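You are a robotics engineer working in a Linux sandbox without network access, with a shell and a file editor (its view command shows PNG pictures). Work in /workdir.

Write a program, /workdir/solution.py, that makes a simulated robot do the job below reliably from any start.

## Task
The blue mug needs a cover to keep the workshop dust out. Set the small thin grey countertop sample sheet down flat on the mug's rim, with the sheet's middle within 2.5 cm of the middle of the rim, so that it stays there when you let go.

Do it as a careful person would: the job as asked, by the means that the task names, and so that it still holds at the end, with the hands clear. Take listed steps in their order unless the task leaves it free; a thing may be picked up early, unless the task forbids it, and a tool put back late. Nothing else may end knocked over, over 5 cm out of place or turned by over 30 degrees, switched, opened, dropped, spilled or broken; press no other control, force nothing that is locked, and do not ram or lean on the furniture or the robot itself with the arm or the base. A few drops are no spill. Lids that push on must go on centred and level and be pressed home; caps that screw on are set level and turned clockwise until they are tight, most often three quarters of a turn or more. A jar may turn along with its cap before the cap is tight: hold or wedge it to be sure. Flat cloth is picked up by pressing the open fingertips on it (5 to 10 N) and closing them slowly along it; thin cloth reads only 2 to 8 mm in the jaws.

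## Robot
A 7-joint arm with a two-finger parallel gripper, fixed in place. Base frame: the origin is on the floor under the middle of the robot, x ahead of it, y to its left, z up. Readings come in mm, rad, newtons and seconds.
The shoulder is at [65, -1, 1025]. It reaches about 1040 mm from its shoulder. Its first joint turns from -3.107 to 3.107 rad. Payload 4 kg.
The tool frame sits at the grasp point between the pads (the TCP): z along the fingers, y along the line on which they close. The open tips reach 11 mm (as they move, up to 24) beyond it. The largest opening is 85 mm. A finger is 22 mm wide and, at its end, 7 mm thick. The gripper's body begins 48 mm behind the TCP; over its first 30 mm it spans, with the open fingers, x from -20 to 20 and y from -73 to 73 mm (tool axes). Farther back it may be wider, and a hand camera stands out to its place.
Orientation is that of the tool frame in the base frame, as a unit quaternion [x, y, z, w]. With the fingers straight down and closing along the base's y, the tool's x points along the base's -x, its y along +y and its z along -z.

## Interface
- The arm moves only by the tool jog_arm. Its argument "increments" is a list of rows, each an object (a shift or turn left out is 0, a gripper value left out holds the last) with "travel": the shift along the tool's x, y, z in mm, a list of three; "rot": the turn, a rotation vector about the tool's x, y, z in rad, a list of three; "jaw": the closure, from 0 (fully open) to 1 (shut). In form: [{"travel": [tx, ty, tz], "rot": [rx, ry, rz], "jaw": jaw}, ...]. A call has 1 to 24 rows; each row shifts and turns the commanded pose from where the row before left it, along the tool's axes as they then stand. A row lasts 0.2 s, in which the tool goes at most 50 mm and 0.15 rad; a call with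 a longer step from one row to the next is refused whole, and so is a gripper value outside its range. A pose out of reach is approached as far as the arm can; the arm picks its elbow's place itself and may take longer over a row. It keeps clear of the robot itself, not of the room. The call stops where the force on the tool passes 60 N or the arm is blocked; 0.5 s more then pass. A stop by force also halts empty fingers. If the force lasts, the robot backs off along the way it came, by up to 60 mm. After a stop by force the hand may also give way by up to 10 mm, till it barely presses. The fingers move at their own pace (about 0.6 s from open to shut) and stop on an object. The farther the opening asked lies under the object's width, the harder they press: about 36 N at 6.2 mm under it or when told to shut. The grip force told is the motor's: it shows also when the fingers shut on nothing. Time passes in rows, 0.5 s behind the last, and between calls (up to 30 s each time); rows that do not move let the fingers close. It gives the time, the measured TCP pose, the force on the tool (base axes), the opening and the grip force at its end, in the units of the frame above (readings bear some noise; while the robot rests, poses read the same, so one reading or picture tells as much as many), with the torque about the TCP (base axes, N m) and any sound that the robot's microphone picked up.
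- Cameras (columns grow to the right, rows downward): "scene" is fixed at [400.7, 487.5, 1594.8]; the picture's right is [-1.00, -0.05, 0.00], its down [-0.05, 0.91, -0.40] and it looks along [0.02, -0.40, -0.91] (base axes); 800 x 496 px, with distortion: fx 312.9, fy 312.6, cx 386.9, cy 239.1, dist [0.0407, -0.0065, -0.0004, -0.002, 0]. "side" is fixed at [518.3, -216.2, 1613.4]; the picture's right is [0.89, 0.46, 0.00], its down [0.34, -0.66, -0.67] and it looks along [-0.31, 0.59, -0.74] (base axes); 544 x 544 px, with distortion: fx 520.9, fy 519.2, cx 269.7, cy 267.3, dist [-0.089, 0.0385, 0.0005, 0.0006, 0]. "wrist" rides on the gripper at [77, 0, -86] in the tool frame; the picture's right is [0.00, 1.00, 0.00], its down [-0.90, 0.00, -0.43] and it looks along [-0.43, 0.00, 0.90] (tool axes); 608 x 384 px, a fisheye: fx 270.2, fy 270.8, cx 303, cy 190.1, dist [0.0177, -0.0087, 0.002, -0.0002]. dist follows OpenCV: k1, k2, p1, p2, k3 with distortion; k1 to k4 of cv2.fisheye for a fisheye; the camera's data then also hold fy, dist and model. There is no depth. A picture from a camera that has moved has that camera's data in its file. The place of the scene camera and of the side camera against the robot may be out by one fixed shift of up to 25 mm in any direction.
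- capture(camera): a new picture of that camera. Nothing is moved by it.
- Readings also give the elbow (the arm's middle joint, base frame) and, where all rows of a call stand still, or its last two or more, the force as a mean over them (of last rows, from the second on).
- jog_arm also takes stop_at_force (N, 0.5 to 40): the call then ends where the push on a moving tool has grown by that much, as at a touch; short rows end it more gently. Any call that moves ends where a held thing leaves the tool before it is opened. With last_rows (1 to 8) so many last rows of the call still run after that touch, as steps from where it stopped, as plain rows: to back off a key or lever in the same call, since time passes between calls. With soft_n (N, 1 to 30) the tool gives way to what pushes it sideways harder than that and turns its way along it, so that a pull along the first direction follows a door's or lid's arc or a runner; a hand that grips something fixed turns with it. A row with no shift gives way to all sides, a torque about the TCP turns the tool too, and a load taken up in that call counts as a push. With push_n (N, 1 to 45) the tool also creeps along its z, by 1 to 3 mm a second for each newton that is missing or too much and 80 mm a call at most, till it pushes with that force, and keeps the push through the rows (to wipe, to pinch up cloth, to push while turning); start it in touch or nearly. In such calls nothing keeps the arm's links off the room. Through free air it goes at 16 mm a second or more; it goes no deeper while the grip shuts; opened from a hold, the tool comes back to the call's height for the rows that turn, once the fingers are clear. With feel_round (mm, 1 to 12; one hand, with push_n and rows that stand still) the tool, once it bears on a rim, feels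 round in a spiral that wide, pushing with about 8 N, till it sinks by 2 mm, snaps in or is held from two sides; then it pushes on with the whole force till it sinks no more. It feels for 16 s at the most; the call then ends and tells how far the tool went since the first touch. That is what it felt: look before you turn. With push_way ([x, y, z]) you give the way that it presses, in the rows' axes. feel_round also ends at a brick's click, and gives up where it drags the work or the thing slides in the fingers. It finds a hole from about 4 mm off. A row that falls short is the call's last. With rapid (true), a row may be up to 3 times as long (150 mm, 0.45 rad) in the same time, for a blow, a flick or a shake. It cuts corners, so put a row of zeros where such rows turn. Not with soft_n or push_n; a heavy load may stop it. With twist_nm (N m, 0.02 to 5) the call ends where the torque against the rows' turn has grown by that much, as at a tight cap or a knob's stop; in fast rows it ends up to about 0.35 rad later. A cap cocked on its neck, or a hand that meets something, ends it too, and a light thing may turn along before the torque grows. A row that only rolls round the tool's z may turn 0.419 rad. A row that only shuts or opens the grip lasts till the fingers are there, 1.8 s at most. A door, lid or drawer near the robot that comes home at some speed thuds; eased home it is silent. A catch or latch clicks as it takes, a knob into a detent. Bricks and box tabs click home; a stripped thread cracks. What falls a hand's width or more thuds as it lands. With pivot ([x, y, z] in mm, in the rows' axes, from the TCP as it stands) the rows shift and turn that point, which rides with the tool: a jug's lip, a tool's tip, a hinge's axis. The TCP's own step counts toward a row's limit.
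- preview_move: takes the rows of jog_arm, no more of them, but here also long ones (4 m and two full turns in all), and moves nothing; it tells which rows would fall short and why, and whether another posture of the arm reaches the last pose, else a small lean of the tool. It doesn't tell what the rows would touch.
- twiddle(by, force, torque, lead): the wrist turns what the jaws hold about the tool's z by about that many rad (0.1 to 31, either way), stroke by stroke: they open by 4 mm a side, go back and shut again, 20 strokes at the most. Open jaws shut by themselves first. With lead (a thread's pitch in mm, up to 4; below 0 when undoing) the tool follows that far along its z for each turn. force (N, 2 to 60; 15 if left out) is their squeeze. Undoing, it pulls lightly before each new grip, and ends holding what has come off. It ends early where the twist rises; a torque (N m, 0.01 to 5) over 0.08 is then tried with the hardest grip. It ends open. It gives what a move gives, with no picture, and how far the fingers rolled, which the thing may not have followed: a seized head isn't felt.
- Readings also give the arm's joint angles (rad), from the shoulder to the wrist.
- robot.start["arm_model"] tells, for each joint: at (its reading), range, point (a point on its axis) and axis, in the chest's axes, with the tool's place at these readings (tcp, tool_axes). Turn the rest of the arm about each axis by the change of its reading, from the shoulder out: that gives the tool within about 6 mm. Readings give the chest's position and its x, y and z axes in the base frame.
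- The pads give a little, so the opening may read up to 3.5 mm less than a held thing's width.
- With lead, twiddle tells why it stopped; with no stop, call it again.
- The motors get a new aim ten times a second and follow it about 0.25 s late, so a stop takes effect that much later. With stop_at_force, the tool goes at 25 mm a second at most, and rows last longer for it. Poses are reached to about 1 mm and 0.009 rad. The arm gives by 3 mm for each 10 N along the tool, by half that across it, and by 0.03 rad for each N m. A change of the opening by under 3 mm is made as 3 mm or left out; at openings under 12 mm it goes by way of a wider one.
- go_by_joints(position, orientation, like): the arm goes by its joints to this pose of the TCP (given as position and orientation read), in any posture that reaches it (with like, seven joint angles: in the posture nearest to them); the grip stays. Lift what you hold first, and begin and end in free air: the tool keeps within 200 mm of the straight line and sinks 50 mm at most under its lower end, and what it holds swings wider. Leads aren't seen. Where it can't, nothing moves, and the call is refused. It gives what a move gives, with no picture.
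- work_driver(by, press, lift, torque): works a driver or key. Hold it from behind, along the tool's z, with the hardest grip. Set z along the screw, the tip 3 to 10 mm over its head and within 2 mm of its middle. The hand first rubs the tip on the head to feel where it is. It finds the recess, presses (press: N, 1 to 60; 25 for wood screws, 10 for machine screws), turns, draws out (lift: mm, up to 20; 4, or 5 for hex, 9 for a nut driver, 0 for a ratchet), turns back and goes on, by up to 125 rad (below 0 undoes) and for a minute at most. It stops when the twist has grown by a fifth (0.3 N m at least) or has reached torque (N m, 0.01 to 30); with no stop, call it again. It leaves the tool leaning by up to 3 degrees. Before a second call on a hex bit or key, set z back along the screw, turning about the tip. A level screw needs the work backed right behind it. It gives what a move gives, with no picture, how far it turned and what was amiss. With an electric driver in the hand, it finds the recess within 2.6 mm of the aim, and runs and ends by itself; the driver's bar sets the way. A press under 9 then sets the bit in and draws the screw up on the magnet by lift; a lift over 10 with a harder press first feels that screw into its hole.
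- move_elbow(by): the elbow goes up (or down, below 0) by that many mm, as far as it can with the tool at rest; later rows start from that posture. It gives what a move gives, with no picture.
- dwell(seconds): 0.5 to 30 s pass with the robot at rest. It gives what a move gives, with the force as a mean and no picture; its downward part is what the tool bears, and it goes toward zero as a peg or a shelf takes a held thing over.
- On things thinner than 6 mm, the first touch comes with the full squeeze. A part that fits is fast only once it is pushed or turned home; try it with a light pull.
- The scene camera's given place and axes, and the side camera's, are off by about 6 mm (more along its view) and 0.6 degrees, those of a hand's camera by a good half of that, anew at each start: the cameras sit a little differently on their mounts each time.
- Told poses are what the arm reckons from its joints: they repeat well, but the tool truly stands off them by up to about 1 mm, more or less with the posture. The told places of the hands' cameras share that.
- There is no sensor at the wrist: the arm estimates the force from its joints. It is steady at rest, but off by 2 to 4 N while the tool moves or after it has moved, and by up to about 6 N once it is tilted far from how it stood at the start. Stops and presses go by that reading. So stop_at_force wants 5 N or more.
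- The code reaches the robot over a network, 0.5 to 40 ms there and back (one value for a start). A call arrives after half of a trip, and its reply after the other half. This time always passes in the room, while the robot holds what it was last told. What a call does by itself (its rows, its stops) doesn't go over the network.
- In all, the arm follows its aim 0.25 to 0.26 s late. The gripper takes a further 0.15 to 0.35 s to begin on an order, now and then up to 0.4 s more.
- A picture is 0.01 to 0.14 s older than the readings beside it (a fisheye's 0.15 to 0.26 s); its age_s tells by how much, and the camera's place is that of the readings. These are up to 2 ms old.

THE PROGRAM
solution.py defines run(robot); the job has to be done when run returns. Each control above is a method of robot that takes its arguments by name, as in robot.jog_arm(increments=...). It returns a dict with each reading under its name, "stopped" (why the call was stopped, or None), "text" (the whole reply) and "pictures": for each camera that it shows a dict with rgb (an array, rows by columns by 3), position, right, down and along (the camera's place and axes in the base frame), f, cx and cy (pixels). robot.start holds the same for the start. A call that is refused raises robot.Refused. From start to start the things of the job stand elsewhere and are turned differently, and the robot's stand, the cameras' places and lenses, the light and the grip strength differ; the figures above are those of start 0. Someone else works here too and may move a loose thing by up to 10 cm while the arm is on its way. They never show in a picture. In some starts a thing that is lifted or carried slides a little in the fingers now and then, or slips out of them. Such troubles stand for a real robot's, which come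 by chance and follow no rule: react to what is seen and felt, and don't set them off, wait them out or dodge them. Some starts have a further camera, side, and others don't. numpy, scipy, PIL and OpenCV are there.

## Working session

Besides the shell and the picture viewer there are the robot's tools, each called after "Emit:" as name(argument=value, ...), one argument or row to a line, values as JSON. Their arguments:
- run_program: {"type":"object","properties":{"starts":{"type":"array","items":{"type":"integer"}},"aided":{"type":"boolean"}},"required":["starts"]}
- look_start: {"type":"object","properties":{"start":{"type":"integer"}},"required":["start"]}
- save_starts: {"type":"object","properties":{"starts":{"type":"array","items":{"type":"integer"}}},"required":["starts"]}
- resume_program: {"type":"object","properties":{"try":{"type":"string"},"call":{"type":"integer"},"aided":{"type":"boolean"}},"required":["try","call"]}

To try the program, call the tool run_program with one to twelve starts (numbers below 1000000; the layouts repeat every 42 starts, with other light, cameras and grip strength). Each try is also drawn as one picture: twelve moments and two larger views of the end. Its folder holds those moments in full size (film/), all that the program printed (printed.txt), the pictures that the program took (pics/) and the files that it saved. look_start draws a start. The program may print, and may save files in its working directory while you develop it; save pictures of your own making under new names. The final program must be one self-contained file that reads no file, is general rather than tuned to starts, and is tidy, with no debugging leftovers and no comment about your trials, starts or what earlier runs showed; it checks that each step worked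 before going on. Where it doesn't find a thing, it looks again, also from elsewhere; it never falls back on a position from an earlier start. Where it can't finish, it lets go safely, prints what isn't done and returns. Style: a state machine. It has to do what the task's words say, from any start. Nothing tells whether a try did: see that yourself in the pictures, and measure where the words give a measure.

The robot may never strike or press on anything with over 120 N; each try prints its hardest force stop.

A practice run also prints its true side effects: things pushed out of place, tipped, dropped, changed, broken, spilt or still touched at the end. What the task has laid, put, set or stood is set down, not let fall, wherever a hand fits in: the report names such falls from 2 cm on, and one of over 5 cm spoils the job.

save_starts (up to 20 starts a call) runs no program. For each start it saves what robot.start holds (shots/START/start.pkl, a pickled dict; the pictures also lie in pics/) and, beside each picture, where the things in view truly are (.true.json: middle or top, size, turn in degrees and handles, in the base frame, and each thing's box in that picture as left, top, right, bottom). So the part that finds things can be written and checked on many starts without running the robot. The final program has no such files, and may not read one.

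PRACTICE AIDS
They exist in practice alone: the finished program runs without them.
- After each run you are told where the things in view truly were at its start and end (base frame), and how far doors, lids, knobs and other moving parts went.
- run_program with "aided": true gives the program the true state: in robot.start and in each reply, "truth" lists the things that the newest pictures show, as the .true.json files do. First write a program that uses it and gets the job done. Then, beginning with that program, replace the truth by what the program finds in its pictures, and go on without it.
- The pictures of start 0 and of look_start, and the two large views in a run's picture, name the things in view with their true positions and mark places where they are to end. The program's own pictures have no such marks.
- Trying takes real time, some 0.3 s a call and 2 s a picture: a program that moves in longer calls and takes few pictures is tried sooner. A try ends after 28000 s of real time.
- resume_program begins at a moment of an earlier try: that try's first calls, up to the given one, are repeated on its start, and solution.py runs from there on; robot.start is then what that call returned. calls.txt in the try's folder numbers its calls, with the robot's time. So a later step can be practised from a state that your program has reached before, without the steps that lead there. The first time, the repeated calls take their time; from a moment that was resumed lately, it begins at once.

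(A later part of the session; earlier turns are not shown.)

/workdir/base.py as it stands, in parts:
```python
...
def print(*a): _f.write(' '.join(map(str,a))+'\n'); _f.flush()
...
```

```bash
cd /workdir; sed -n 520,1100p main.py
```

```text
        spin = wrap(yaw_of(axes) - yaw_of(self.axes))
        last_joint = self.joints[6] + spin - wrap(self.model.azimuth(position) - self.model.azimuth(self.position))
        spin += wrap(last_joint) - last_joint
        tilt, shift = turn_of(self.axes.T @ turn(-spin * UP) @ axes), position - self.position
        count = int(max(np.linalg.norm(shift) / step, (abs(spin) + np.linalg.norm(tilt)) / 0.12)) + 1
        frames = [turn(share * spin * UP) @ self.axes @ turn(share * tilt) for share in np.linspace(0, 1, count + 1)]
        return self.jog([{"travel": (before.T @ shift / count).tolist(), "rot": turn_of(before.T @ after).tolist()}
                         for before, after in zip(frames, frames[1:])], **options)

    def is_at(self, position, axes, distance, angle):
        return (np.linalg.norm(position - self.position) < distance
                and np.linalg.norm(turn_of(axes.T @ self.axes)) < angle)

    def move(self, position, axes, step=35.0, **options):
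        for _ in range(3):
            if self.is_at(position, axes, 1.5, 0.012):
                return
            if not self.glide(position, axes, step, **options):
                raise Blocked
        if not self.is_at(position, axes, 4.0, 0.03):
            raise Blocked

    def reach(self, position, axes, step=35.0, **options):
        """A move through free air, in which the hand leans outward if it has to."""
        axes = self.model.leaned(position, axes)
        if axes is None:
            raise Blocked
        self.move(position, axes, step, **options)

    def rise(self, z, step=25.0):
        if self.position[2] < z - 5:
            self.reach(at_height(self.position, z), self.axes, step)

    def travel(self, position, axes):
        """A move high over the worktop, which also takes the arm out of an unusual posture if it can."""
        joints, usual = self.model.solve(position, axes), self.model.solve(self.position, self.axes)
        if joints is not None and (usual is None or np.abs(usual - self.joints).max() > 0.3):
            try:
                self.note(self.robot.go_by_joints(position=position.tolist(), like=joints.tolist(),
                                                  orientation=Rotation.from_matrix(axes).as_quat().tolist()))
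            except self.robot.Refused:
                pass    # The straight move below gets there in the present posture.
        self.reach(position, axes)

    def feel_down(self, lowest):
        """Lowers the hand slowly and tells whether it touched something before the lowest height."""
        return not self.glide(at_height(self.position, lowest), self.axes, 1.5, stop_at_force=TOUCH_FORCE)

    def open_to(self, opening):
        self.holding = False
        self.jog([{"jaw": max(1 - opening / 85, 0.0)}])

    def pinch(self, sink):
        """Closes on the sheet in stages, drawing back as the tips swing out, so that they keep their level."""
        openings, rows = [OPEN_WIDE, 72.0, 66.0, 59.0, OPEN_PINCH], []
        for before, after in zip(openings, openings[1:]):
            back = tip_reach(max(after, SHEET_WIDTH)) - tip_reach(before) - sink / (len(openings) - 1)
            rows += [{"travel": [0.0, 0.0, -float(back)]}, {"jaw": 1 - after / 85}]
        self.jog(rows)
        self.holding = self.pinches_sheet()
        return self.holding

    def look(self):
        """A picture of the hand camera, taken at rest, with the fingers left out of account."""
        self.note(self.robot.dwell(seconds=0.5))
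        view = View(self.robot.capture(camera="wrist")["pictures"]["wrist"])
        for box in gripper_boxes(self.opening):
            view = view.without(self.position + box_points(*box, 20) @ self.axes.T)
        return view

    def fixed_views(self):
        names = [name for name in self.robot.start["pictures"] if name != "wrist"]
        return [View(self.robot.capture(camera=name)["pictures"][name]) for name in names]


# ----------------------------------------------------------------------------------------------- job

class State(Enum):
    FIND_MUG = auto()
    FIND_SHEET = auto()
    APPROACH = auto()
    DRAG = auto()
    GRIP = auto()
    CARRY = auto()
    SET_DOWN = auto()
    CHECK = auto()
    PUT_BACK = auto()
    RECOVER = auto()
    DONE = auto()
    FAILED = auto()


class Job:
    """The state machine: each state has a method of its name, which returns the next state."""

    def __init__(self, robot):
        self.arm = Arm(robot)
        self.model = self.arm.model
        self.troubles = (Slipped, Blocked, robot.Refused)
        self.start_height = self.arm.position[2]
        self.seen_top = None     # the worktop's height as the hand camera sees it
        self.felt_top = None     # and as the fingertips felt it
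        self.wood_tint = -np.inf    # the worktop's tint in the hand camera's overviews
        self.mug = self.sheet = self.grip_plan = None
        self.views = []          # those of the last search for the mug
        self.sheet_overview = None
        self.pickup = None       # the sheet as it last lay on the worktop when it was taken
        self.bad_spots = []      # where a pinch proved to lack room, or worktop under the fingertips
        self.first_hold = self.hold = None    # as the sheet was pinched, and as it was last seen
        self.doubted_rim = None  # where the sheet bore on something, but no rim showed beside it
        self.problem = None

    def run(self):
        state, visits = State.FIND_MUG, Counter()
        while state not in (State.DONE, State.FAILED):
            visits[state] += 1
            if visits[state] > MOST_VISITS:
                state = self.fail(f"the step {state.name} kept failing")
                continue
            try:
                state = getattr(self, state.name.lower())()
            except Askew:
                state = State.PUT_BACK
            except self.troubles:
                state = State.RECOVER
        if state is State.DONE:
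            print(f"The sheet lies on the mug, {apart(self.sheet.centre, self.mug.rim):.0f} mm from the rim's middle.")
        else:
            self.let_go()
            print(f"Not done: the sheet is not set on the middle of the mug's rim, because {self.problem}.")

    def fail(self, problem):
        self.problem = self.problem or problem
        return State.FAILED

    # What is known of the things.

    @property
    def top(self):
        return self.seen_top if self.felt_top is None else self.felt_top

    def is_on_mug(self, sheet):
        return sheet.centre[2] > self.seen_top + MUG_HEIGHT / 2

    def lying_middle(self, place, on_mug):
        """The middle of a sheet that lies at this place, on the mug or on the worktop."""
        return at_height(place, self.top + on_mug * MUG_HEIGHT + SHEET_THICKNESS / 2)

    @property
    def held_middle(self):
        return self.arm.position + self.arm.axes @ self.hold.middle

    def look(self):
        view = self.arm.look()
        return view.learn_worktop(at_height(view.origin, self.seen_top), self.wood_tint - 0.04)

    def look_past_sheet(self):
        """A view in which the held sheet is measured and then left out of account."""
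        view = self.look()
        hold = find_hold(view, self.arm, self.first_hold.slid(self.grip_plan.ahead))
        if hold is None:
            raise Askew
        self.hold = hold
        return view.without(hold.place(Sheet(np.zeros(3), 0.0).points(), self.arm), 3)

    def rim_under_sheet(self):
        """The middle of the rim, from what the held sheet and the fingers leave in view of it, or None."""
        return find_rim(self.look_past_sheet(), self.mug.rim, 110, covered=True, least=ARC_MATCH)

    def see_mug(self, view, near, reach):
        """Updates the mug from a view that shows its open rim, and tells whether it does."""
        rim = find_rim(view, at_height(near, self.seen_top + MUG_HEIGHT), reach)
        if rim is None:
            return False
        handles = handle_directions(view, rim)
        if self.mug is not None and apart(rim, self.mug.rim) < 20 and np.isin(handles, self.mug.handles).any():
            handles = np.intersect1d(handles, self.mug.handles)
        self.mug = Mug(rim, handles if len(handles) else ALL_ROUND)
        return True

    def see_sheet(self, view, near, reach, on_mug):
        """The sheet as a view shows it near a place, on the mug or within reach on the worktop, or None."""
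        centre = at_height(near, self.seen_top + SHEET_THICKNESS / 2)
        if on_mug:
            return find_cover(view, centre + MUG_HEIGHT * UP)
        return find_sheet(view.without(self.mug.body_points(), 2), centre, reach)

    def see_covered_mug(self, view):
        """Updates both things from a view that shows the sheet on the rim, and tells whether it does."""
        sheet = find_cover(view, at_height(self.mug.rim, self.seen_top + MUG_HEIGHT + SHEET_THICKNESS / 2))
        rim = sheet and find_rim(view.without(sheet.points(), 3), sheet.centre - UP * SHEET_THICKNESS / 2, 45, True)
        if rim is None:
            return False
        self.sheet, self.mug = sheet, replace(self.mug, rim=rim)
        return True

    # Looking around.

    def lookouts(self, hints):
        """Places to look at: the hinted ones, then a fan around the direction of the mug, or else of the hand."""
        yield from hints
        middle = self.model.azimuth(self.arm.position if self.mug is None else self.mug.rim)
        for aside, radius in itertools.product((0, 0.5, -0.5, 1.0, -1.0), (480, 680)):
            yield self.model.base[:2] + radius * heading(middle + aside)

    def go_over(self, place, aside=0.0):
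        """Takes the camera high over a place, looking straight down, and tells whether it got there."""
        azimuth, radius = self.model.azimuth(place), np.clip(apart(place, self.model.base), 430, 760)
        height = self.start_height if self.seen_top is None else self.top + OVERVIEW_HEIGHT
        spot = self.model.base[:2] + (radius - 20) * heading(azimuth) + aside * heading(azimuth + np.pi / 2)
        try:
            self.arm.rise(height - 45)
            self.arm.travel(at_height(spot, height), hand_axes(azimuth, CAMERA_PITCH))
        except Blocked:
            return False
        return True

    # Planning.

    def hand_clearance(self, position, axes, opening):
        return self.mug.clearance(position + hand_points(opening) @ axes.T)

    def placing(self, grip):
        """The grip turned as little as needed to set the sheet on the mug, or None if no yaw reaches."""
        middle, azimuth = self.lying_middle(self.mug.rim, True), self.model.azimuth(self.mug.rim)
        asides = sorted(np.linspace(-2.6, 2.6, 13), key=lambda aside: abs(aside - wrap(grip.yaw - azimuth)))
        options = [grip] + [replace(grip, yaw=azimuth + aside) for aside in asides]
        return next((option for option in options if self.model.reaches(*option.pose(middle, CARRY_GAP + 8))), None)

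    def can_pinch(self, sheet, grip, margin):
        on_mug = self.is_on_mug(sheet)
        middle = self.lying_middle(sheet.centre, on_mug)
        clear = on_mug or (self.mug.clearance(sheet.points()) > margin / 3
                           and self.hand_clearance(*grip.pose(middle, 0.0, OPEN_WIDE), OPEN_WIDE) > margin)
        return clear and self.model.reaches(*grip.pose(middle, 40.0))

    def choose_grip(self, sheet, pitches=(0, 10, -10, 20, -20), aheads=(20, 28, 10, 0, -15, -28), margin=15.0):
        """The plainest pinch that keeps clear of the mug and reaches both things, or None."""
        azimuth = self.model.azimuth(sheet.centre)
        yaws = sorted((sheet.yaw, sheet.yaw + np.pi), key=lambda yaw: abs(wrap(yaw - azimuth)))
        grips = (Grip(yaw, np.radians(pitch), ahead) for pitch, ahead, yaw in itertools.product(pitches, aheads, yaws))
        untried = (grip for grip in grips if all(apart(grip.spot(sheet), spot) > 15 for spot in self.bad_spots))
        return next((grip for grip in untried if self.can_pinch(sheet, grip, margin) and self.placing(grip)), None)

    def bare_places(self, sheet):
        """The sheet shifted to places around it, nearest first, with nothing but worktop on the way."""
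        view = self.sheet_overview.without(sheet.points(), 6)
        for distance, way in itertools.product(range(30, 271, 30), np.radians(np.arange(0, 360, 15))):
            shifts = np.linspace(0, distance, distance // 15 + 1)[:, None] * at_height(heading(way), 0.0)
            path = [replace(sheet, centre=sheet.centre + shift) for shift in shifts]
            gaps = [self.mug.clearance(stop.points()) for stop in path]
            if (min(gaps[1:]) > min(gaps[0] - 1, 8) and is_bare(view, path[-1].points(18))
                    and all(is_bare(view, stop.points(4)) for stop in path[4:])):
                yield path[-1]

    def presses(self):
        """The hand's poses with the shut fingertips on the sheet and clear of the mug, upright ones first."""
        sheet = self.sheet
        sideways = np.cross(UP, at_height(sheet.centre - self.mug.rim, 0.0)) / apart(sheet.centre, self.mug.rim)
        for lean, ahead, aside in itertools.product((0.0, 0.35), (0, 28, -28), (0, 0.5, -0.5, 1.0, -1.0, 1.5, -1.5)):
            tip = at_height(sheet.centre[:2] + ahead * heading(sheet.yaw), self.top + SHEET_THICKNESS)
            axes = self.model.leaned(tip + 70 * UP, turn(lean * sideways) @ hand_axes(self.model.azimuth(tip) + aside))
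            if axes is not None and self.hand_clearance(tip - tip_reach(0.0) * axes[:, 2], axes, 0.0) > 12:
                yield tip - tip_reach(0.0) * axes[:, 2], axes

    def choose_drag(self):
        """The hand's axes and its first and last position for a drag to where a plain pinch works, or None."""
        presses = list(self.presses())
        goals = (goal for goal in self.bare_places(self.sheet) if self.choose_grip(goal, (0,), (20, 28), 22.0))
        for goal in goals:
            for first, axes in presses:
                path = np.linspace(first, first + at_height(goal.centre - self.sheet.centre, 0.0), 7)
                if min(self.hand_clearance(p, axes, 0.0) for p in path) > 12 and self.model.reaches(path[-1], axes):
                    return axes, path[0], path[-1]
        return None

    # The states.

    def find_mug(self):
        """Looks from above until the mug's rim is seen; two views measure the worktop's height first."""
        level = self.start_height - 200 if self.seen_top is None else self.seen_top + MUG_HEIGHT / 2
        fixed = self.arm.fixed_views()
        hints = [spot for view in fixed for spot in blue_spot(view, at_height(self.model.base, level), 850)]
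        for place in self.lookouts(([] if self.mug is None else [self.mug.rim]) + hints):
            if self.seen_top is None:
                pair = [self.arm.look() for aside in (80.0, -80.0) if self.go_over(place, aside)]
                self.seen_top = worktop_height(*pair, level - 350, level + 100) if len(pair) == 2 else None
            if self.seen_top is None or not self.go_over(place):
                continue
            view = self.look()
            if self.hold and self.see_covered_mug(view):
                return State.CHECK
            if self.see_mug(view, view.origin, 330):
                self.wood_tint = max(self.wood_tint, view.wood_tint)
                self.views = [view] + [each.learn_worktop(at_height(self.mug.rim, self.seen_top)) for each in fixed]
                return State.FIND_SHEET
        return self.fail("the mug was not found")

    def find_sheet(self):
        """Looks for the sheet on the worktop until the hand camera has seen it from nearly above."""
        matches = [self.see_sheet(view, self.mug.rim, 750, False) for view in self.views]
        hints = [match.centre for match in sorted(filter(None, matches), key=lambda match: -match.score)]
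        for place in self.lookouts(hints + ([] if self.sheet is None else [self.sheet.centre])):
            for _ in range(2):
                if not self.go_over(place):
                    break
                view = self.look()
                self.see_mug(view, self.mug.rim, 130)
                sheet = self.see_sheet(view, view.origin, 400, False)
                if sheet is None:
                    if self.hold and self.see_covered_mug(view):
                        return State.CHECK
                    break
                if apart(sheet.centre, view.origin) < 130:
                    self.sheet, self.sheet_overview = sheet, view.without(sheet.points(), 6)
                    self.wood_tint = max(self.wood_tint, view.wood_tint)
                    return State.APPROACH
                place = sheet.centre
        return self.fail("the sheet was not found lying flat")

    def approach(self):
        """Lowers the open hand over the sheet by stages, and begins anew if either thing has moved."""
        on_mug, grip = self.is_on_mug(self.sheet), self.choose_grip(self.sheet)
        if grip is None:
            return self.fail("the sheet cannot be reached on the mug") if on_mug else State.DRAG
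        self.arm.rise(self.top + TRAVEL_HEIGHT)
        self.arm.open_to(OPEN_WIDE)
        position, axes = grip.pose(self.lying_middle(self.sheet.centre, on_mug))
        self.arm.reach(at_height(position, self.top + TRAVEL_HEIGHT), axes)
        for gap, leeway in ((None, 25.0), (32.0, 8.0)):
            if gap:
                position, axes = grip.pose(self.lying_middle(self.sheet.centre, on_mug), gap, OPEN_WIDE)
                self.arm.move(position, axes, stop_at_force=GUARD_FORCE)
            view = self.look()
            if on_mug:
                self.see_covered_mug(view)
            else:
                self.see_mug(view, self.arm.position, 200)
            sheet = self.see_sheet(view, self.sheet.centre, 130, on_mug)
            if sheet is None:
                return State.RECOVER
            moved, self.sheet, grip = sheet.differs_from(self.sheet, leeway), sheet, grip.along(sheet)
            if not on_mug:
                self.seen_top = sheet.centre[2] - SHEET_THICKNESS / 2
            if moved:
                return State.APPROACH
            if not self.can_pinch(sheet, grip, 7.0):
                self.bad_spots.append(grip.spot(sheet))
                return State.APPROACH
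            position, axes = grip.pose(self.lying_middle(sheet.centre, on_mug), 0.0, OPEN_WIDE)
            self.arm.reach(at_height(position, self.arm.position[2]), axes)
        self.grip_plan = grip
        return State.GRIP

    def drag(self):
        """Slides the sheet under the shut fingertips to where it can be pinched."""
        if not self.go_over(self.sheet.centre):
            return State.RECOVER
        self.sheet_overview = self.look()
        self.see_mug(self.sheet_overview, self.mug.rim, 130)
        self.sheet = self.see_sheet(self.sheet_overview, self.sheet.centre, 130, False)
        if self.sheet is None:
            return State.RECOVER
        plan = self.choose_drag()
        if plan is None:
            return self.fail("the sheet can be neither pinched nor slid clear")
        axes, first, last = plan
        self.arm.open_to(0.0)
        self.arm.reach(at_height(first, self.top + TRAVEL_HEIGHT), axes)
        self.arm.move(first + 30 * UP, axes, stop_at_force=GUARD_FORCE)
        if self.arm.feel_down(first[2] - 25):
            self.arm.glide(self.arm.position + last - first, axes, 8.0, push_n=6.0, push_way=(-UP @ axes).tolist())
        self.sheet = replace(self.sheet, centre=self.sheet.centre + last - first)
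        self.arm.move(self.arm.position + 25 * UP, axes)
        self.arm.rise(self.top + TRAVEL_HEIGHT)
        return State.RECOVER

    def grip(self):
        """Sets the fingertips down on both sides of the sheet, pinches it and lifts it clear."""
        on_mug, grip = self.is_on_mug(self.sheet), self.grip_plan
        level = grip.pose(self.lying_middle(self.sheet.centre, on_mug), 0.0, OPEN_WIDE)[0][2]
        if on_mug:
            self.arm.feel_down(level)
        elif self.arm.feel_down(level - 25):
            sheet = self.see_sheet(self.look(), self.sheet.centre, 130, False)
            if sheet is None or abs(self.arm.position[2] - level) > 20:
                return State.RECOVER
            moved, self.sheet = sheet.differs_from(self.sheet, 6.0), sheet
            if moved:
                return State.APPROACH
            self.pickup, self.felt_top = sheet, self.arm.position[2] - tip_drop(OPEN_WIDE, grip.pitch)
        else:
            self.bad_spots.append(grip.spot(self.sheet))
            return State.RECOVER
        if not self.arm.pinch(sink=0.7):
            return State.RECOVER
        expected = Hold((self.sheet.centre - self.arm.position) @ self.arm.axes, grip.pitch)
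        self.first_hold = self.hold = find_hold(self.look(), self.arm, expected.nearby()) or expected
        self.arm.move(self.arm.position + CARRY_GAP * UP, hand_axes(grip.yaw, grip.pitch), 7.0)
        return State.SET_DOWN if on_mug else State.CARRY

    def carry_to(self, place, yaw, gap=CARRY_GAP):
        """Takes the sheet over a place, that gap above the rim's level; higher where the hand has to lean."""
        position, axes = self.hold.pose(self.lying_middle(place, True), yaw, gap)
        self.arm.reach(position + UP * (0 if self.model.reaches(position, axes) else 20), axes, 22.0)

    def carry(self):
        """Brings the sheet beside the mug, where the whole rim is in view, and measures the rim afresh.
        The sheet stays between the places of the two things, and so over the worktop."""
        if self.held_middle[2] < self.mug.rim[2] + CARRY_GAP / 2:
            self.carry_to(self.held_middle, yaw_of(self.arm.axes))
        rim, back = self.mug.rim, at_height(self.pickup.centre - self.mug.rim, 0.0)
        distance, azimuth = max(np.linalg.norm(back), 1.0), self.model.azimuth(rim)
        across = azimuth + wrap(2 * (np.arctan2(back[1], back[0]) + np.pi / 2 - azimuth)) / 2
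        along = azimuth + wrap(2 * (across + np.pi / 2 - azimuth)) / 2
        for aside, yaw, gap in ((105, across, CARRY_GAP), (160, across, 50), (105, along, 50), (0, along, 50),
                                (0, across, 50)):
            self.carry_to(rim + back * min(aside / distance, 1.0), yaw, gap)
            if self.see_mug(self.look_past_sheet(), rim, 150):
                return State.SET_DOWN if apart(rim, self.mug.rim) < 30 else State.CARRY
        return State.PUT_BACK

    def set_down(self):
        """Lowers the sheet onto the rim and lets go once it bears there, with the rim seen on both sides."""
        grip = self.placing(replace(self.grip_plan, yaw=yaw_of(self.arm.axes), pitch=self.hold.pitch))
        if grip is None:
            return State.PUT_BACK
        self.carry_to(self.mug.rim, grip.yaw)
        rim = self.rim_under_sheet()
        doubted = self.doubted_rim is not None and apart(self.doubted_rim, self.mug.rim) < 5
        if rim is not None and apart(rim, self.mug.rim) > WELL_PLACED and not doubted:
            self.doubted_rim = self.mug.rim
            return State.CARRY
        position, axes = self.hold.pose(self.lying_middle(self.mug.rim, True), grip.yaw, 9.0)
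        self.arm.move(position, axes, 8.0)
        bears = self.arm.feel_down(position[2] - 16)
        rim = self.rim_under_sheet()
        if not bears or not (doubted or rim is not None and apart(rim, self.held_middle) < WELL_PLACED):
            self.doubted_rim = self.mug.rim
            return State.CARRY
        self.arm.open_to(OPEN_RELEASE)
        self.arm.move(self.arm.position + 12 * UP, self.arm.axes, 6.0)
        return State.CHECK

    def check(self):
        """Measures, with the hand clear, where the sheet lies on the rim."""
        self.arm.rise(self.top + TRAVEL_HEIGHT)
        self.arm.open_to(85.0)
        if not self.see_covered_mug(self.look()):
            return State.FIND_MUG
        return State.DONE if apart(self.sheet.centre, self.mug.rim) <= WELL_PLACED else State.APPROACH

    def put_back(self):
        """Lays the held sheet on a bare part of the worktop, to take it anew."""
        grip = replace(self.grip_plan, pitch=self.hold.pitch).along(self.pickup)
        places = itertools.chain([self.pickup], self.bare_places(self.pickup))
        self.sheet = next((sheet for sheet in places if self.can_pinch(sheet, grip, 7.0)), None)
        if self.sheet is None:
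            return self.fail("there is no room to take the sheet anew")
        self.carry_to(self.sheet.centre, grip.yaw)
        position, axes = self.hold.pose(self.lying_middle(self.sheet.centre, False), grip.yaw, 15.0)
        self.arm.move(position, axes, stop_at_force=GUARD_FORCE)
        self.arm.feel_down(position[2] - 25)
        self.arm.open_to(OPEN_RELEASE)
        return State.RECOVER

    def recover(self):
        """After a slip, a miss or a blocked move: takes the hand up, to look at everything again."""
        if self.arm.holding:
            self.arm.rise(self.top + MUG_HEIGHT + 50)
            return State.CARRY
        self.arm.open_to(max(self.arm.opening, OPEN_RELEASE))
        if self.seen_top is not None:
            self.arm.rise(self.top + TRAVEL_HEIGHT)
        self.arm.open_to(85.0)
        return State.FIND_MUG

    def let_go(self):
        """Sets a held sheet down, on the worktop or else on whatever is under it, and takes the hand clear."""
        with suppress(*self.troubles):
            if self.arm.holding:
                self.put_back()
        with suppress(*self.troubles):
            if self.arm.holding:
                self.arm.feel_down(self.top)
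                self.arm.open_to(OPEN_RELEASE)
        with suppress(*self.troubles):
            self.recover()


def run(robot):
    Job(robot).run()
```

```bash
cd /workdir; ls runs | tail -30; ls runs/026_start68; cat runs/026_start68/log.txt | cut -c1-220 | head -80; cat runs/026_start68/calls.txt | cut -c1-200 | head -60
```

```text
023_start141
023_start2001
023_start3002
023_start4003
024_start12
024_start2
024_start22
024_start3
024_start31
024_start33
024_start36
024_start39
024_start7
024_start78
025_start14
025_start22
025_start26
025_start35
025_start38
025_start6
025_start64
025_start78
026_start10
026_start14
026_start20
026_start26
026_start48
026_start6
026_start64
026_start68
calls.txt
film
film.png
log.pkl
log.txt
pics
printed.txt
solution.py
STATE find_mug
   #1 capture scene
   #2 capture side
   #3 go_by_joints 0  t 8.8 p [213.2, 502.4, 1209.9] F [-1.1, -1.9, 2.0] w 85.1 gf 0.0 j [1.31, 0.21, -0.01, 1.19, 0.09, 1.32, -0.21] 
   #5 capture wrist
   #6 jog_arm 5  t 11.3 p [358.3, 433.1, 1208.7] F [-1.2, -0.9, 1.2] w 85.1 gf 0.0 j [0.96, 0.21, 0.07, 1.19, -0.12, 1.32, 0.24] 
   #8 capture wrist
   #9 jog_arm 4  t 13.9 p [285.8, 469.3, 1102.9] F [-0.9, -1.7, 1.1] w 85.1 gf 0.1 j [1.11, 0.19, -0.01, 1.56, -0.0, 0.95, 0.01] 
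   #11 capture wrist
     rim [391.8, 479.6, 983.0] score 0.81 (True,)
   est top 888.0 None mug [391.8, 479.6, 983.0] n 6 err [-0.6, -3.2] herr [-13.0, 12.0]
STATE find_sheet
     sheet [303.7, 776.5, 874.0] 44.0 score 0.18 reach 750 
     sheet [332.7, 243.8, 906.0] 135.3 score 0.43 reach 750 
     sheet [350.1, 230.8, 906.0] 135.3 score 0.36 reach 750 
   #12 jog_arm 7  t 19.1 p [364.9, 272.7, 1104.5] F [-1.6, 0.2, 0.7] w 85.1 gf 0.1 j [0.89, -0.08, 0.14, 1.84, 0.03, 0.94, -0.03] 
   #13 jog_arm 1  t 19.8 p [366.5, 273.6, 1101.9] F [-2.2, -0.1, 1.2] w 85.1 gf 0.0 j [0.89, -0.07, 0.15, 1.84, 0.02, 0.93, -0.01] 
   #15 capture wrist
     rim [391.8, 476.0, 983.0] score 0.79 (True,)
     sheet [361.9, 232.0, 892.0] 134.7 score 0.42 reach 400 
   est top 888.0 None mug [391.8, 476.0, 983.0] n 4 err [-0.6, -6.8] herr [-13.0, 2.0] sheet [361.9, 232.0, 892.0] 135
STATE approach
   #16 jog_arm 1  t 22.3 p [366.4, 273.7, 1102.2] F [-2.2, -0.1, 1.2] w 78.1 gf 0.1 j [0.89, -0.07, 0.15, 1.84, 0.02, 0.93, -0.01] 
   #17 jog_arm 17  t 26.2 p [347.4, 246.1, 1058.1] F [-1.1, -0.6, 1.4] w 78.1 gf 0.0 j [0.92, 0.17, 0.26, 1.63, -0.04, 1.34, -1.44] 
   #19 capture wrist
     rim [450.8, 380.6, 983.0] score 0.16 (True,)
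     sheet [360.0, 232.6, 892.0] 134.7 score 0.72 reach 130 
   #20 jog_arm 4 {'stop_at_force': 9.0} t 32.9 p [346.2, 245.8, 936.0] F [-1.2, -2.1, 0.8] w 78.1 gf 0.2 j [0.89, 0.29, 0.23, 1.9, -0.08, 0.96, -1.41] 
   #22 capture wrist
     rim [-28.9, -129.1, 985.0] score 0.00 (True,)
     sheet [359.4, 232.0, 892.0] 134.7 score 0.55 reach 130 
   est top 890.0 None mug [391.8, 476.0, 983.0] n 4 err [-0.6, -6.8] herr [-13.0, 2.0] sheet [359.4, 232.0, 892.0] 135 grip 315 0 20
STATE grip
   #23 jog_arm 24 {'stop_at_force': 5.0} t 39.5 p [346.7, 246.3, 902.2] F [-1.5, -1.4, 4.8] w 78.8 gf 1.4 j [0.88, 0.34, 0.22, 1.96, -0.1, 0.84, -1.39] 
   #24 jog_arm 15 {'stop_at_force': 5.0} t 41.0 p [346.9, 246.9, 901.9] F [-3.3, -1.9, 3.4] w 78.8 gf 0.7 j [0.88, 0.34, 0.22, 1.96, -0.1, 0.83, -1.39] STOP stopped in row 5: the force on the tool changed by
   provoked a b c void
   est top 890.0 None mug [391.8, 476.0, 983.0] n 4 err [-0.6, -6.8] herr [-13.0, 2.0] sheet [359.4, 232.0, 892.0] 135 grip 315 0 20
STATE recover
   #25 jog_arm 1  t 41.7 p [346.3, 246.5, 902.3] F [-2.9, -1.8, 3.8] w 78.3 gf 1.2 j [0.88, 0.34, 0.22, 1.96, -0.1, 0.84, -1.4] 
   #26 jog_arm 7  t 43.6 p [347.2, 248.1, 1058.7] F [-1.5, -0.9, 0.4] w 78.1 gf 0.1 j [0.9, 0.18, 0.23, 1.63, -0.04, 1.35, -1.46] 
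   #27 jog_arm 1  t 44.3 p [346.4, 246.6, 1059.5] F [-1.4, -1.0, 0.6] w 78.1 gf 0.0 j [0.9, 0.16, 0.22, 1.64, -0.04, 1.34, -1.46] 
   #28 jog_arm 1  t 45.2 p [346.3, 246.6, 1059.4] F [-1.5, -1.1, 0.9] w 85.1 gf 0.1 j [0.9, 0.16, 0.22, 1.64, -0.04, 1.34, -1.46] 
   est top 890.0 None mug [391.8, 476.0, 983.0] n 4 err [-0.6, -6.8] herr [-13.0, 2.0] sheet [359.4, 232.0, 892.0] 135 grip 315 0 20
STATE find_mug
   #29 capture scene
   #30 capture side
   #31 jog_arm 19  t 49.6 p [380.7, 459.6, 1106.5] F [-1.5, -1.1, 1.2] w 85.1 gf 0.0 j [0.85, 0.29, -0.16, 1.41, 0.07, 1.0, -0.05] 
   #32 jog_arm 1  t 50.4 p [380.1, 459.4, 1104.8] F [-0.7, -0.3, 1.3] w 85.1 gf 0.0 j [0.84, 0.29, -0.16, 1.43, 0.06, 0.99, -0.05] 
   #34 capture wrist
     rim [392.9, 479.2, 985.0] score 0.80 (True,)
   est top 890.0 None mug [392.9, 479.2, 985.0] n 2 err [0.5, -3.6] herr [-3.0, 2.0] sheet [359.4, 232.0, 892.0] 135 grip 315 0 20
STATE find_sheet
     sheet [366.1, 871.3, 876.0] 131.4 score 0.19 reach 750 
     sheet [332.1, 244.6, 908.0] 135.3 score 0.42 reach 750 
     sheet [352.3, 230.4, 908.0] 135.3 score 0.38 reach 750 
   #35 jog_arm 6  t 54.8 p [365.5, 273.7, 1105.4] F [0.0, -0.6, 1.4] w 85.1 gf 0.1 j [0.65, -0.07, -0.07, 1.83, -0.01, 0.94, 0.02] 
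   #37 capture wrist
     rim [392.3, 474.7, 985.0] score 0.78 (True,)
     sheet [362.4, 231.6, 892.0] 134.7 score 0.42 reach 400 
   est top 890.0 None mug [392.3, 474.7, 985.0] n 2 err [-0.1, -8.1] herr [-3.0, 2.0] sheet [362.4, 231.6, 892.0] 135 grip 315 0 20
STATE approach
   #38 jog_arm 1  t 57.3 p [365.8, 274.2, 1105.3] F [0.1, -0.6, 1.5] w 78.1 gf 0.0 j [0.65, -0.07, -0.07, 1.83, -0.01, 0.94, 0.02] 
   #39 jog_arm 18  t 61.4 p [375.8, 217.4, 1060.1] F [-1.9, 0.4, 0.9] w 78.1 gf 0.0 j [0.61, 0.18, 0.02, 1.61, -0.01, 1.35, 1.76] 
   #41 capture wrist
     rim [363.1, 407.9, 985.0] score 0.15 (True,)
     sheet [364.4, 232.7, 890.0] 134.7 score 0.72 reach 130 
   #42 jog_arm 1  t 63.4 p [379.3, 218.8, 1059.7] F [-2.0, -0.1, 0.7] w 78.1 gf 0.1 j [0.61, 0.19, 0.02, 1.6, 0.0, 1.35, 1.75] 
   #43 jog_arm 4 {'stop_at_force': 9.0} t 68.9 p [377.9, 218.6, 933.9] F [-2.5, -1.1, 1.4] w 78.1 gf 0.0 j [0.59, 0.31, -0.01, 1.88, 0.0, 0.95, 1.75] 
   #45 capture wrist
     rim [336.8, 232.1, 983.0] score 0.18 (True,)
     sheet [364.6, 234.4, 892.0] 135.3 score 0.67 reach 130 
   #46 jog_arm 1  t 70.9 p [378.7, 220.7, 934.2] F [-2.8, -1.2, 0.9] w 78.1 gf 0.1 j [0.6, 0.31, -0.01, 1.87, 0.0, 0.95, 1.75] 
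   est top 890.0 None mug [392.3, 474.7, 985.0] n 2 err [-0.1, -8.1] herr [-3.0, 2.0] sheet [364.6, 234.4, 892.0] 135 grip 135 0 20
STATE grip
   #47 jog_arm 24 {'stop_at_force': 5.0} t 76.2 p [379.7, 221.4, 902.8] F [-1.2, -1.0, 2.1] w 78.3 gf 0.1 j [0.61, 0.36, 0.01, 1.92, -0.0, 0.85, 1.76] STOP stopped in row 24: the force on the tool changed b
   #49 capture wrist
     sheet [365.4, 233.6, 890.0] 134.7 score 0.61 reach 130 
   #50 jog_arm 8  t 81.3 p [379.3, 220.4, 910.0] F [-0.6, 0.1, 2.8] w 52.4 gf 21.3 j [0.6, 0.35, 0.01, 1.92, -0.01, 0.87, 1.77] 
   #52 capture wrist
   INHAND [22.6, -0.3, 19.0] tilt 0 [889.0, 893.0]
1 0.0 s capture
2 0.1 s capture
3 8.8 s go_by_joints
4 9.8 s dwell
5 9.8 s capture
6 11.3 s jog_arm
7 12.3 s dwell
8 12.3 s capture
9 13.9 s jog_arm
10 14.9 s dwell
11 14.9 s capture
12 19.1 s jog_arm
13 19.8 s jog_arm
14 20.8 s dwell
15 20.8 s capture
16 22.3 s jog_arm
17 26.2 s jog_arm
18 27.2 s dwell
19 27.2 s capture
20 32.9 s jog_arm
21 33.9 s dwell
22 33.9 s capture
23 39.5 s jog_arm
24 41.0 s jog_arm
25 41.7 s jog_arm
26 43.6 s jog_arm
27 44.3 s jog_arm
28 45.2 s jog_arm
29 45.2 s capture
30 45.2 s capture
31 49.6 s jog_arm
32 50.4 s jog_arm
33 51.4 s dwell
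34 51.4 s capture
35 54.8 s jog_arm
36 55.8 s dwell
37 55.8 s capture
38 57.3 s jog_arm
39 61.4 s jog_arm
40 62.4 s dwell
41 62.4 s capture
42 63.4 s jog_arm
43 68.9 s jog_arm
44 69.9 s dwell
45 69.9 s capture
46 70.9 s jog_arm
47 76.2 s jog_arm
48 77.2 s dwell
49 77.2 s capture
50 81.3 s jog_arm
51 82.3 s dwell
52 82.3 s capture
53 83.5 s jog_arm
54 84.2 s jog_arm
55 86.1 s jog_arm
56 87.0 s jog_arm
57 87.9 s jog_arm
58 89.0 s jog_arm
59 89.0 s capture
60 89.0 s capture
```

```bash
cd /workdir; cat dev.py; cat mk.sh; cat hookG.py; cat lg2.sh; cat vr.py; ls shots | wc -l
```

```text
# ---- development harness (not part of the final program)
import pickle as _pk, traceback as _tb, time as _time
_f = open('log.txt', 'w'); _LOG = []; _CTX = {'state': '', 'job': None, 'T': {}, 'n': 0}
def _p(*a): _f.write(' '.join(map(str, a)) + '\n'); _f.flush()
def _r(x, n=1): return np.round(np.asarray(x, float), n).tolist()
def _rimof(m): return np.array(m['centre'][:2]) - 19 * heading(np.radians(m['yaw']))
class _Proxy:
    def __init__(s, r): s.r = r; s.start = r.start; s.Refused = r.Refused; s.last = r.start; s.truth(r.start)
    def truth(s, rep):
        for t in rep.get('truth') or []:
            n = t['name'][:3]
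            if n not in ('cou', 'mug'): continue
            o = _CTX['T'].get(n); held = s.last['gripper_force'] > 3 and s.last['width'] > 49
            if n == 'cou' and held:
                R = Rotation.from_quat(s.last['orientation']).as_matrix()
                _p('   INHAND', _r(R.T @ (np.array(t['centre']) - s.last['position'])), 'tilt', t['tilt'], t['foot_top_z'])
            elif o and np.abs(np.array(o['centre']) - t['centre']).max() > 2: _p('   CHANGE', n, o['centre'], o['yaw'], '->', t['centre'], t['yaw'], 'tilt', t['tilt'])
            _CTX['T'][n] = t
    def __getattr__(s, name):
        def f(**k):
            _CTX['n'] += 1
            try: rep = getattr(s.r, name)(**k)
            except s.r.Refused as e: _p('  ', name, 'REFUSED', str(e)[:150]); raise
            if name == 'capture':
                _p('   #%d capture' % _CTX['n'], k['camera']); s.truth(rep)
                _LOG.append((k['camera'], rep, {a: b for a, b in s.last.items() if a != 'pictures'}, _CTX['state']))
            else:
                s.last = rep
                if name != 'dwell' or rep['stopped']:
                    _p('   #%d' % _CTX['n'], name, len(k.get('increments', [])), {a: b for a, b in k.items() if a in ('stop_at_force', 'push_n')} or '', 't', rep['time_s'], 'p', rep['position'], 'F', rep['contact_force'], 'w', rep['width'], 'gf', rep['gripper_force'], 'j', _r(rep['joint angles'], 2), 'STOP ' + rep['stopped'][:50] if rep['stopped'] else '')
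            return rep
        return f
def _wrap_state(name):
    m = getattr(Job, name)
    def g(self):
        _CTX['state'] = name; _p('STATE', name)
        try: return m(self)
        except Exception as e: _p('   EXC', type(e).__name__, [x.name + ':' + str(x.lineno) for x in _tb.extract_tb(e.__traceback__)][1:4]); raise
        finally:
            T = _CTX['T']; out = '   est top %s %s' % (self.seen_top and _r(self.seen_top), self.felt_top and _r(self.felt_top))
            if self.mug: out += ' mug %s n %d' % (_r(self.mug.rim), len(self.mug.handles))
            if self.mug and 'mug' in T: out += ' err %s herr %s' % (_r(self.mug.rim[:2] - _rimof(T['mug'])), _r(np.sort(np.degrees(wrap(self.mug.handles - np.radians(T['mug']['yaw']))))[[0, -1]], 0))
            if self.sheet: out += ' sheet %s %.0f' % (_r(self.sheet.centre), np.degrees(self.sheet.yaw))
            if self.grip_plan: out += ' grip %.0f %.0f %.0f' % (np.degrees(self.grip_plan.yaw), np.degrees(self.grip_plan.pitch), self.grip_plan.ahead)
            _p(out)
    setattr(Job, name, g)
for _s in State:
    if hasattr(Job, _s.name.lower()): _wrap_state(_s.name.lower())
_ms, _mr, _wh = match_sheet, match_rim, worktop_height
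_fs = find_sheet
def find_sheet(view, centre, reach, *a, **k):
    global SHEET_MATCH
    keep = SHEET_MATCH; SHEET_MATCH = -9
    try: s = _fs(view, centre, reach, *a, **k)
    finally: SHEET_MATCH = keep
    _p('     sheet', _r(s.centre), '%.1f' % np.degrees(s.yaw), 'score %.2f' % s.score, 'reach', reach, {a: _r(b, 2) for a, b in vars(s).items() if a not in ('centre', 'yaw', 'score')} or '')
    return s if s.score >= SHEET_MATCH else None
def match_rim(view, centre, reach, step, *a):
    r = _mr(view, centre, reach, step, *a)
    if step < 1: _p('     rim', _r(r[0]), 'score %.2f' % r[1], a)
    return r
_fo = fit_outline
def fit_outline(view, rough, z):
    s = _fo(view, rough, z)
    if s.score > .22: _p('     cover', _r(s.centre), '%.1f' % np.degrees(s.yaw), 'score %.2f' % s.score)
    return s
_fh = find_hold
def find_hold(view, hand, holds):
    global HOLD_MATCH
    keep = HOLD_MATCH; sc = 0
    for HOLD_MATCH in (0.5, 0.4, 0.3, keep):
        h = _fh(view, hand, holds)
        if h: sc = HOLD_MATCH; break
    HOLD_MATCH = keep
    _p('     hold', h and (_r(h.middle), _r(np.degrees(h.pitch))), 'score>', sc)
    return h
def run(robot):
    global print
    print = _p
    t0 = _time.process_time(); px = _Proxy(robot)
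    try: job = _CTX['job'] = Job(px); _hook(job, px); job.run()
    except Exception: _p(_tb.format_exc()); raise
    finally:
        T = _CTX['T']
        if 'cou' in T and 'mug' in T: _p('FINAL', _r(np.array(T['cou']['centre']) - np.r_[_rimof(T['mug']), 0]), 'tilt', T['cou']['tilt'])
        _p('END t', px.last['time_s'], 'cpu %.1f' % (_time.process_time() - t0))
        _pk.dump(_LOG, open('log.pkl', 'wb'))
def _hook(job, px): pass
#!/bin/bash
cd /workdir; cat main.py dev.py $1 > solution.py; python3 -c "import ast;ast.parse(open('solution.py').read())"
def _hook(job, px):
    rng = np.random.default_rng(int(abs(px.start['position'][0] * 1000 + px.start['position'][1] * 10)))
    done = []
    orig = Job.set_down
    def sd(self):
        if done: return orig(self)
        done.append(1)
        off = at_height(rng.uniform(20, 30) * heading(rng.uniform(0, 6.28)), 0.0)
        _p('   provoked a b c off', _r(off))
        true = self.mug
        self.mug = replace(true, rim=true.rim + off)
        def fake():
            self.look_past_sheet(); return self.mug.rim
        self.rim_under_sheet = fake
        try: return orig(self)
        finally:
            del self.rim_under_sheet; self.mug = true
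    Job.set_down = sd
    n = [int(rng.integers(0, 3))]
    fd = Arm.feel_down
    def feel(self, lowest):
        r = fd(self, lowest)
        if _CTX['state'] == 'grip' and n[0] > 0 and lowest < 950:
            n[0] -= 1; _p('   provoked a b c void'); return False
        return r
    Arm.feel_down = feel
#!/bin/bash
# one-line summary per run
for d in "$@"; do echo "${d#runs/}: $(grep -E 'STATE|EXC|REFUSED|Traceback|provoked' $d/log.txt | awk '/STATE/{printf "%s ",$2} /EXC/{printf "<%s> ",$2} /REFUSED/{printf "<REF> "} /Traceback/{printf "<TB> "} /provoked/{printf "<P%s> ",$5}' | sed 's/find_mug find_sheet/F/g; s/approach/A/g; s/grip/G/g; s/carry/C/g; s/set_down/S/g; s/recover/R/g; s/check/K/g; s/find_mug/M/g') | $(grep -c 'CHANGE mug' $d/log.txt)m $(grep -E 'FINAL|Not done' $d/log.txt | tr '\n' ' ' | sed 's/the sheet is not set on the middle of the mug.s rim//')"; done | cut -c1-330
import sys,glob,cv2,os
from mont import mont
d=sys.argv[1]; pat=sys.argv[2] if len(sys.argv)>2 else 'wrist'
fs=sorted(glob.glob(f'{d}/pics/*{pat}*.png'))
if len(sys.argv)>3: fs=fs[int(sys.argv[3]):int(sys.argv[4])]
ims=[cv2.imread(f)[...,::-1] for f in fs]
cv2.imwrite('tmp/m.png',mont(ims,3,608,384,[os.path.basename(f) for f in fs])[...,::-1])
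60
```

```bash
cd /workdir; cat runs/026_start68/log.txt | cut -c1-220 | sed -n 80,110p; ls runs/026_start68/pics | head -40; cat shots/26/pics/*wrist.true.json 2>/dev/null | head -60
```

```text
   INHAND [22.6, -0.3, 19.0] tilt 0 [889.0, 893.0]
     hold ([20.1, 1.2, 19.7], 0.0) score> 0.5
   #53 jog_arm 3  t 83.5 p [379.0, 220.9, 924.4] F [-0.8, -0.4, -0.2] w 52.4 gf 21.2 j [0.61, 0.33, 0.01, 1.88, -0.0, 0.93, 1.76] 
   #54 jog_arm 1  t 84.2 p [379.7, 220.2, 926.7] F [-1.2, -0.7, 0.0] w 52.4 gf 21.4 j [0.6, 0.33, 0.0, 1.88, -0.0, 0.93, 1.77] 
   est top 890.0 889.1 mug [392.3, 474.7, 985.0] n 2 err [-0.1, -8.1] herr [-3.0, 2.0] sheet [365.4, 233.6, 890.0] 135 grip 135 0 20
STATE carry
   #55 jog_arm 5  t 86.1 p [378.9, 220.2, 1021.2] F [-2.4, -1.2, 1.1] w 46.4 gf 0.1 j [0.59, 0.22, -0.01, 1.69, 0.0, 1.23, 1.76] STOP stopped in row 5: the held thing left the tool; th
   EXC Slipped ['carry:930', 'carry_to:924', 'reach:547']
   est top 890.0 889.1 mug [392.3, 474.7, 985.0] n 2 err [-0.1, -8.1] herr [-3.0, 2.0] sheet [365.4, 233.6, 890.0] 135 grip 135 0 20
STATE recover
   #56 jog_arm 1  t 87.0 p [378.9, 220.2, 1021.1] F [-2.4, -1.2, 1.1] w 64.5 gf 0.2 j [0.59, 0.22, -0.01, 1.69, 0.0, 1.23, 1.76] 
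   #57 jog_arm 2  t 87.9 p [378.7, 220.1, 1060.0] F [-0.4, -1.1, 0.2] w 64.5 gf 0.0 j [0.59, 0.19, -0.02, 1.6, 0.0, 1.35, 1.75] 
   #58 jog_arm 1  t 89.0 p [378.6, 220.0, 1058.7] F [-0.1, -1.3, 0.4] w 85.1 gf 0.1 j [0.59, 0.19, -0.02, 1.6, 0.0, 1.35, 1.75] 
   est top 890.0 889.1 mug [392.3, 474.7, 985.0] n 2 err [-0.1, -8.1] herr [-3.0, 2.0] sheet [365.4, 233.6, 890.0] 135 grip 135 0 20
STATE find_mug
   #59 capture scene
   CHANGE cou [363.0, 236.0, 891.0] -44.0 -> [322.0, 48.0, 2.0] 31.0 tilt 180
   #60 capture side
   #61 jog_arm 16  t 92.8 p [380.6, 458.5, 1103.7] F [-1.5, -0.9, 1.5] w 85.1 gf 0.1 j [1.02, 0.28, 0.1, 1.43, -0.05, 1.0, 0.04] 
   #63 capture wrist
     rim [392.9, 479.2, 985.0] score 0.80 (True,)
   est top 890.0 889.1 mug [392.9, 479.2, 985.0] n 2 err [0.5, -3.6] herr [-3.0, 2.0] sheet [365.4, 233.6, 890.0] 135 grip 135 0 20
STATE find_sheet
     sheet [306.3, 807.4, 880.0] 135.3 score 0.19 reach 750 
     sheet [400.8, 485.0, 898.0] 106.0 score 0.14 reach 750 
     sheet [229.4, 622.8, 884.0] 51.3 score 0.18 reach 750 
   #64 jog_arm 6  t 98.2 p [385.8, 248.2, 1104.0] F [-1.5, 0.6, 1.4] w 85.1 gf 0.0 j [0.86, -0.08, 0.2, 1.84, 0.02, 0.94, -0.02] 
   #66 capture wrist
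     rim [392.9, 474.1, 985.0] score 0.76 (True,)
     sheet [289.3, 211.4, 894.0] 90.0 score 0.14 reach 400 
   #67 jog_arm 5  t 102.6 p [325.4, 376.4, 1104.4] F [-2.0, -1.0, 1.8] w 85.1 gf 0.0 j [0.99, 0.05, 0.03, 1.72, 0.0, 0.94, 0.0] 
000_scene.json
000_scene.png
000_side.json
000_side.png
000_wrist.json
000_wrist.png
001_scene.json
001_scene.png
002_side.json
002_side.png
006_wrist.json
006_wrist.png
009_wrist.json
009_wrist.png
013_wrist.json
013_wrist.png
018_wrist.json
018_wrist.png
023_wrist.json
023_wrist.png
027_wrist.json
027_wrist.png
036_scene.json
036_scene.png
037_side.json
037_side.png
042_wrist.json
042_wrist.png
046_wrist.json
046_wrist.png
051_wrist.json
051_wrist.png
056_wrist.json
056_wrist.png
061_wrist.json
061_wrist.png
065_wrist.json
065_wrist.png
073_scene.json
073_scene.png
{"time_s": 0.0, "things": [{"name": "countertop sample", "centre": [363.0, 234.0, 891.0], "size": [95.0, 52.0, 4.0], "yaw": -45.0, "tilt": 0, "foot_top_z": [889.0, 893.0], "box": [294, 114, 364, 180]}, {"name": "mug", "centre": [395.0, 464.0, 936.0], "size": [116.0, 78.0, 95.0], "yaw": -82.0, "tilt": 0, "foot_top_z": [889.0, 984.0], "handles": [[402.0, 411.0, 944.0]], "box": [440, 147, 515, 217]}]}
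```

View /workdir/runs/026_start68/film.png

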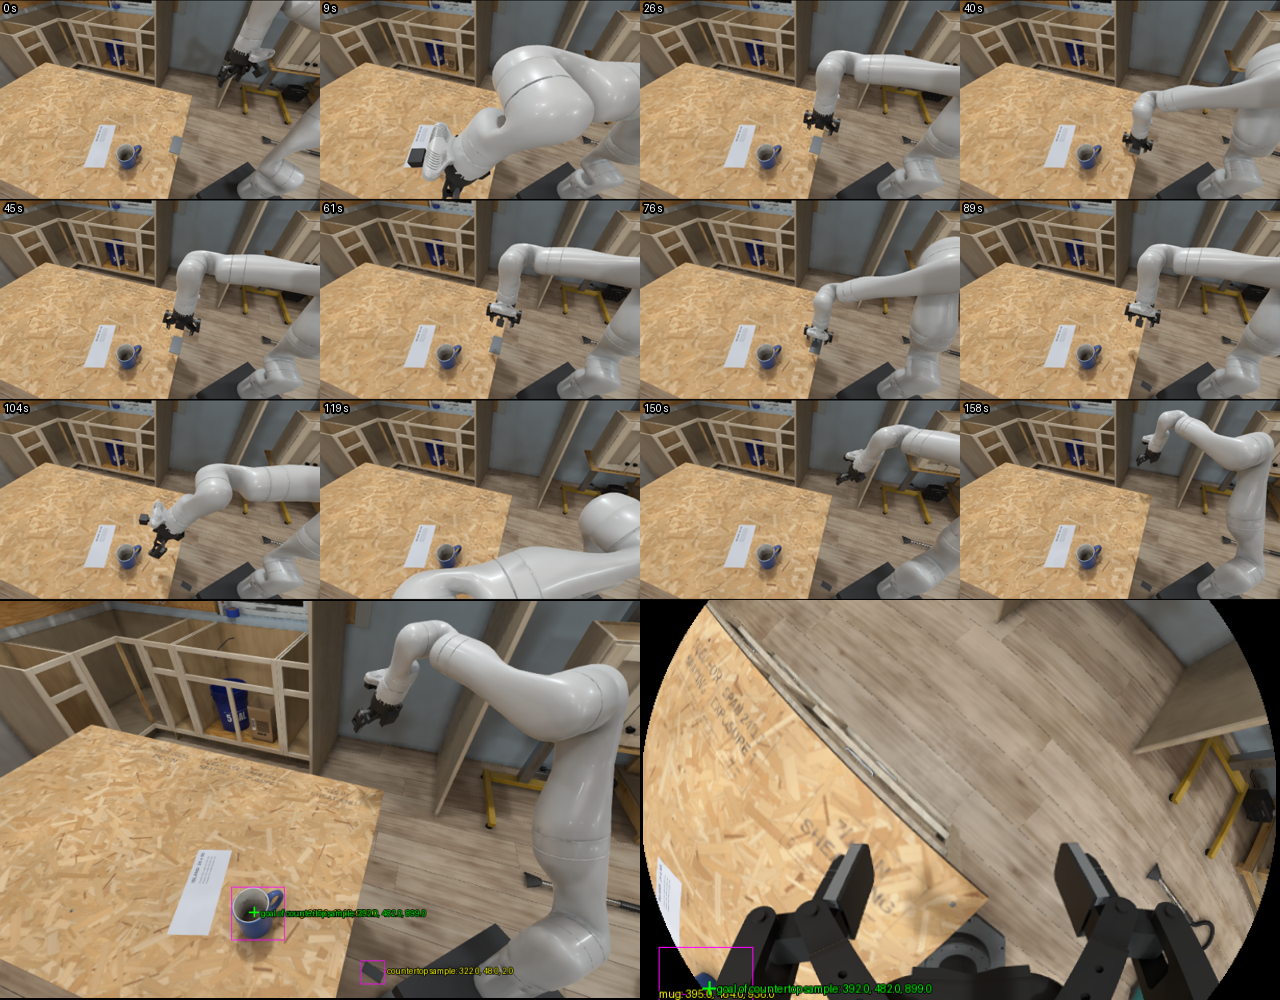

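```bash
cd /workdir; cat onmug_data.py; cat > scatter.py <<'E'
import glob,re,numpy as np,ast
rows=[]
for f in sorted(glob.glob('runs/*/log.txt')):
    L=open(f).read().split('\n'); last=None; inhand=None; pend=None
    for l in L:
        m=re.search(r' p (\[[^\]]*\]).* w ([\d.]+) gf',l)
        if m:
            p=np.array(ast.literal_eval(m.group(1)))
            if 'held thing left' in l: pend=p
        m=re.search(r'^     sheet (\[[^\]]*\]) [-\d.]+ score ([\d.]+) reach (400|130)',l)
        if m and pend is not None and float(m.group(2))>0.3:
            q=np.array(ast.literal_eval(m.group(1))); rows.append((f[5:-8],round(pend[2]-q[2]),round(np.linalg.norm((q-pend)[:2])))); pend=None
print(len(rows)); print(sorted(r[2] for r in rows)); print(sorted(r[1] for r in rows))
E
python3 scatter.py
```

```text
# dataset of wrist views with known mug (and sheet on it or not)
import pickle,glob,numpy as np,re
import main as M
def mk(rep,last):
    v=M.View(rep['pictures']['wrist']); pos=np.array(last['position']);ax=M.Rotation.from_quat(last['orientation']).as_matrix()
    for box in M.gripper_boxes(last['width']): v=v.without(pos+M.box_points(*box,20)@ax.T)
    return v
def items():
    for d in sorted(glob.glob('runs/01[3-9]_*')):
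        try: L=pickle.load(open(d+'/log.pkl','rb'))
        except Exception: continue
        for i,(cam,rep,last,st) in enumerate(L):
            if cam!='wrist' or (last['gripper_force']>3 and last['width']>49): continue
            T={t['name'][:3]:t for t in rep.get('truth') or []}
            if 'mug' not in T: continue
            m=T['mug']; rim=M.at_height(np.array(m['centre'][:2])-19*M.heading(np.radians(m['yaw'])),m['centre'][2]+47.5)
            s=T.get('cou'); on=bool(s and s['centre'][2]>950)
            yield d,i,st,rep,last,rim,(s if on else None)
    d='runs/021_start120'; L=pickle.load(open(d+'/log.pkl','rb')); seen=False
    for i,(cam,rep,last,st) in enumerate(L):
        seen|=st=='check'
        if seen and cam=='wrist': yield d,i,st,rep,last,np.array([167.5,408.3,983.5]),dict(centre=[172,408,986],yaw=59)
56
[1, 4, 6, 6, 7, 9, 9, 10, 10, 10, 11, 12, 13, 13, 15, 16, 16, 17, 17, 17, 17, 18, 18, 18, 18, 18, 18, 19, 19, 19, 19, 20, 20, 21, 21, 21, 23, 23, 24, 24, 25, 26, 27, 27, 31, 32, 35, 39, 40, 42, 43, 43, 44, 47, 48, 52]
[25, 28, 28, 29, 34, 34, 34, 38, 39, 91, 92, 94, 99, 101, 102, 103, 103, 108, 110, 112, 112, 114, 115, 116, 118, 118, 119, 120, 121, 122, 123, 123, 124, 125, 125, 125, 126, 126, 127, 127, 128, 128, 128, 129, 129, 132, 132, 132, 132, 133, 133, 134, 134, 134, 135, 136]
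```

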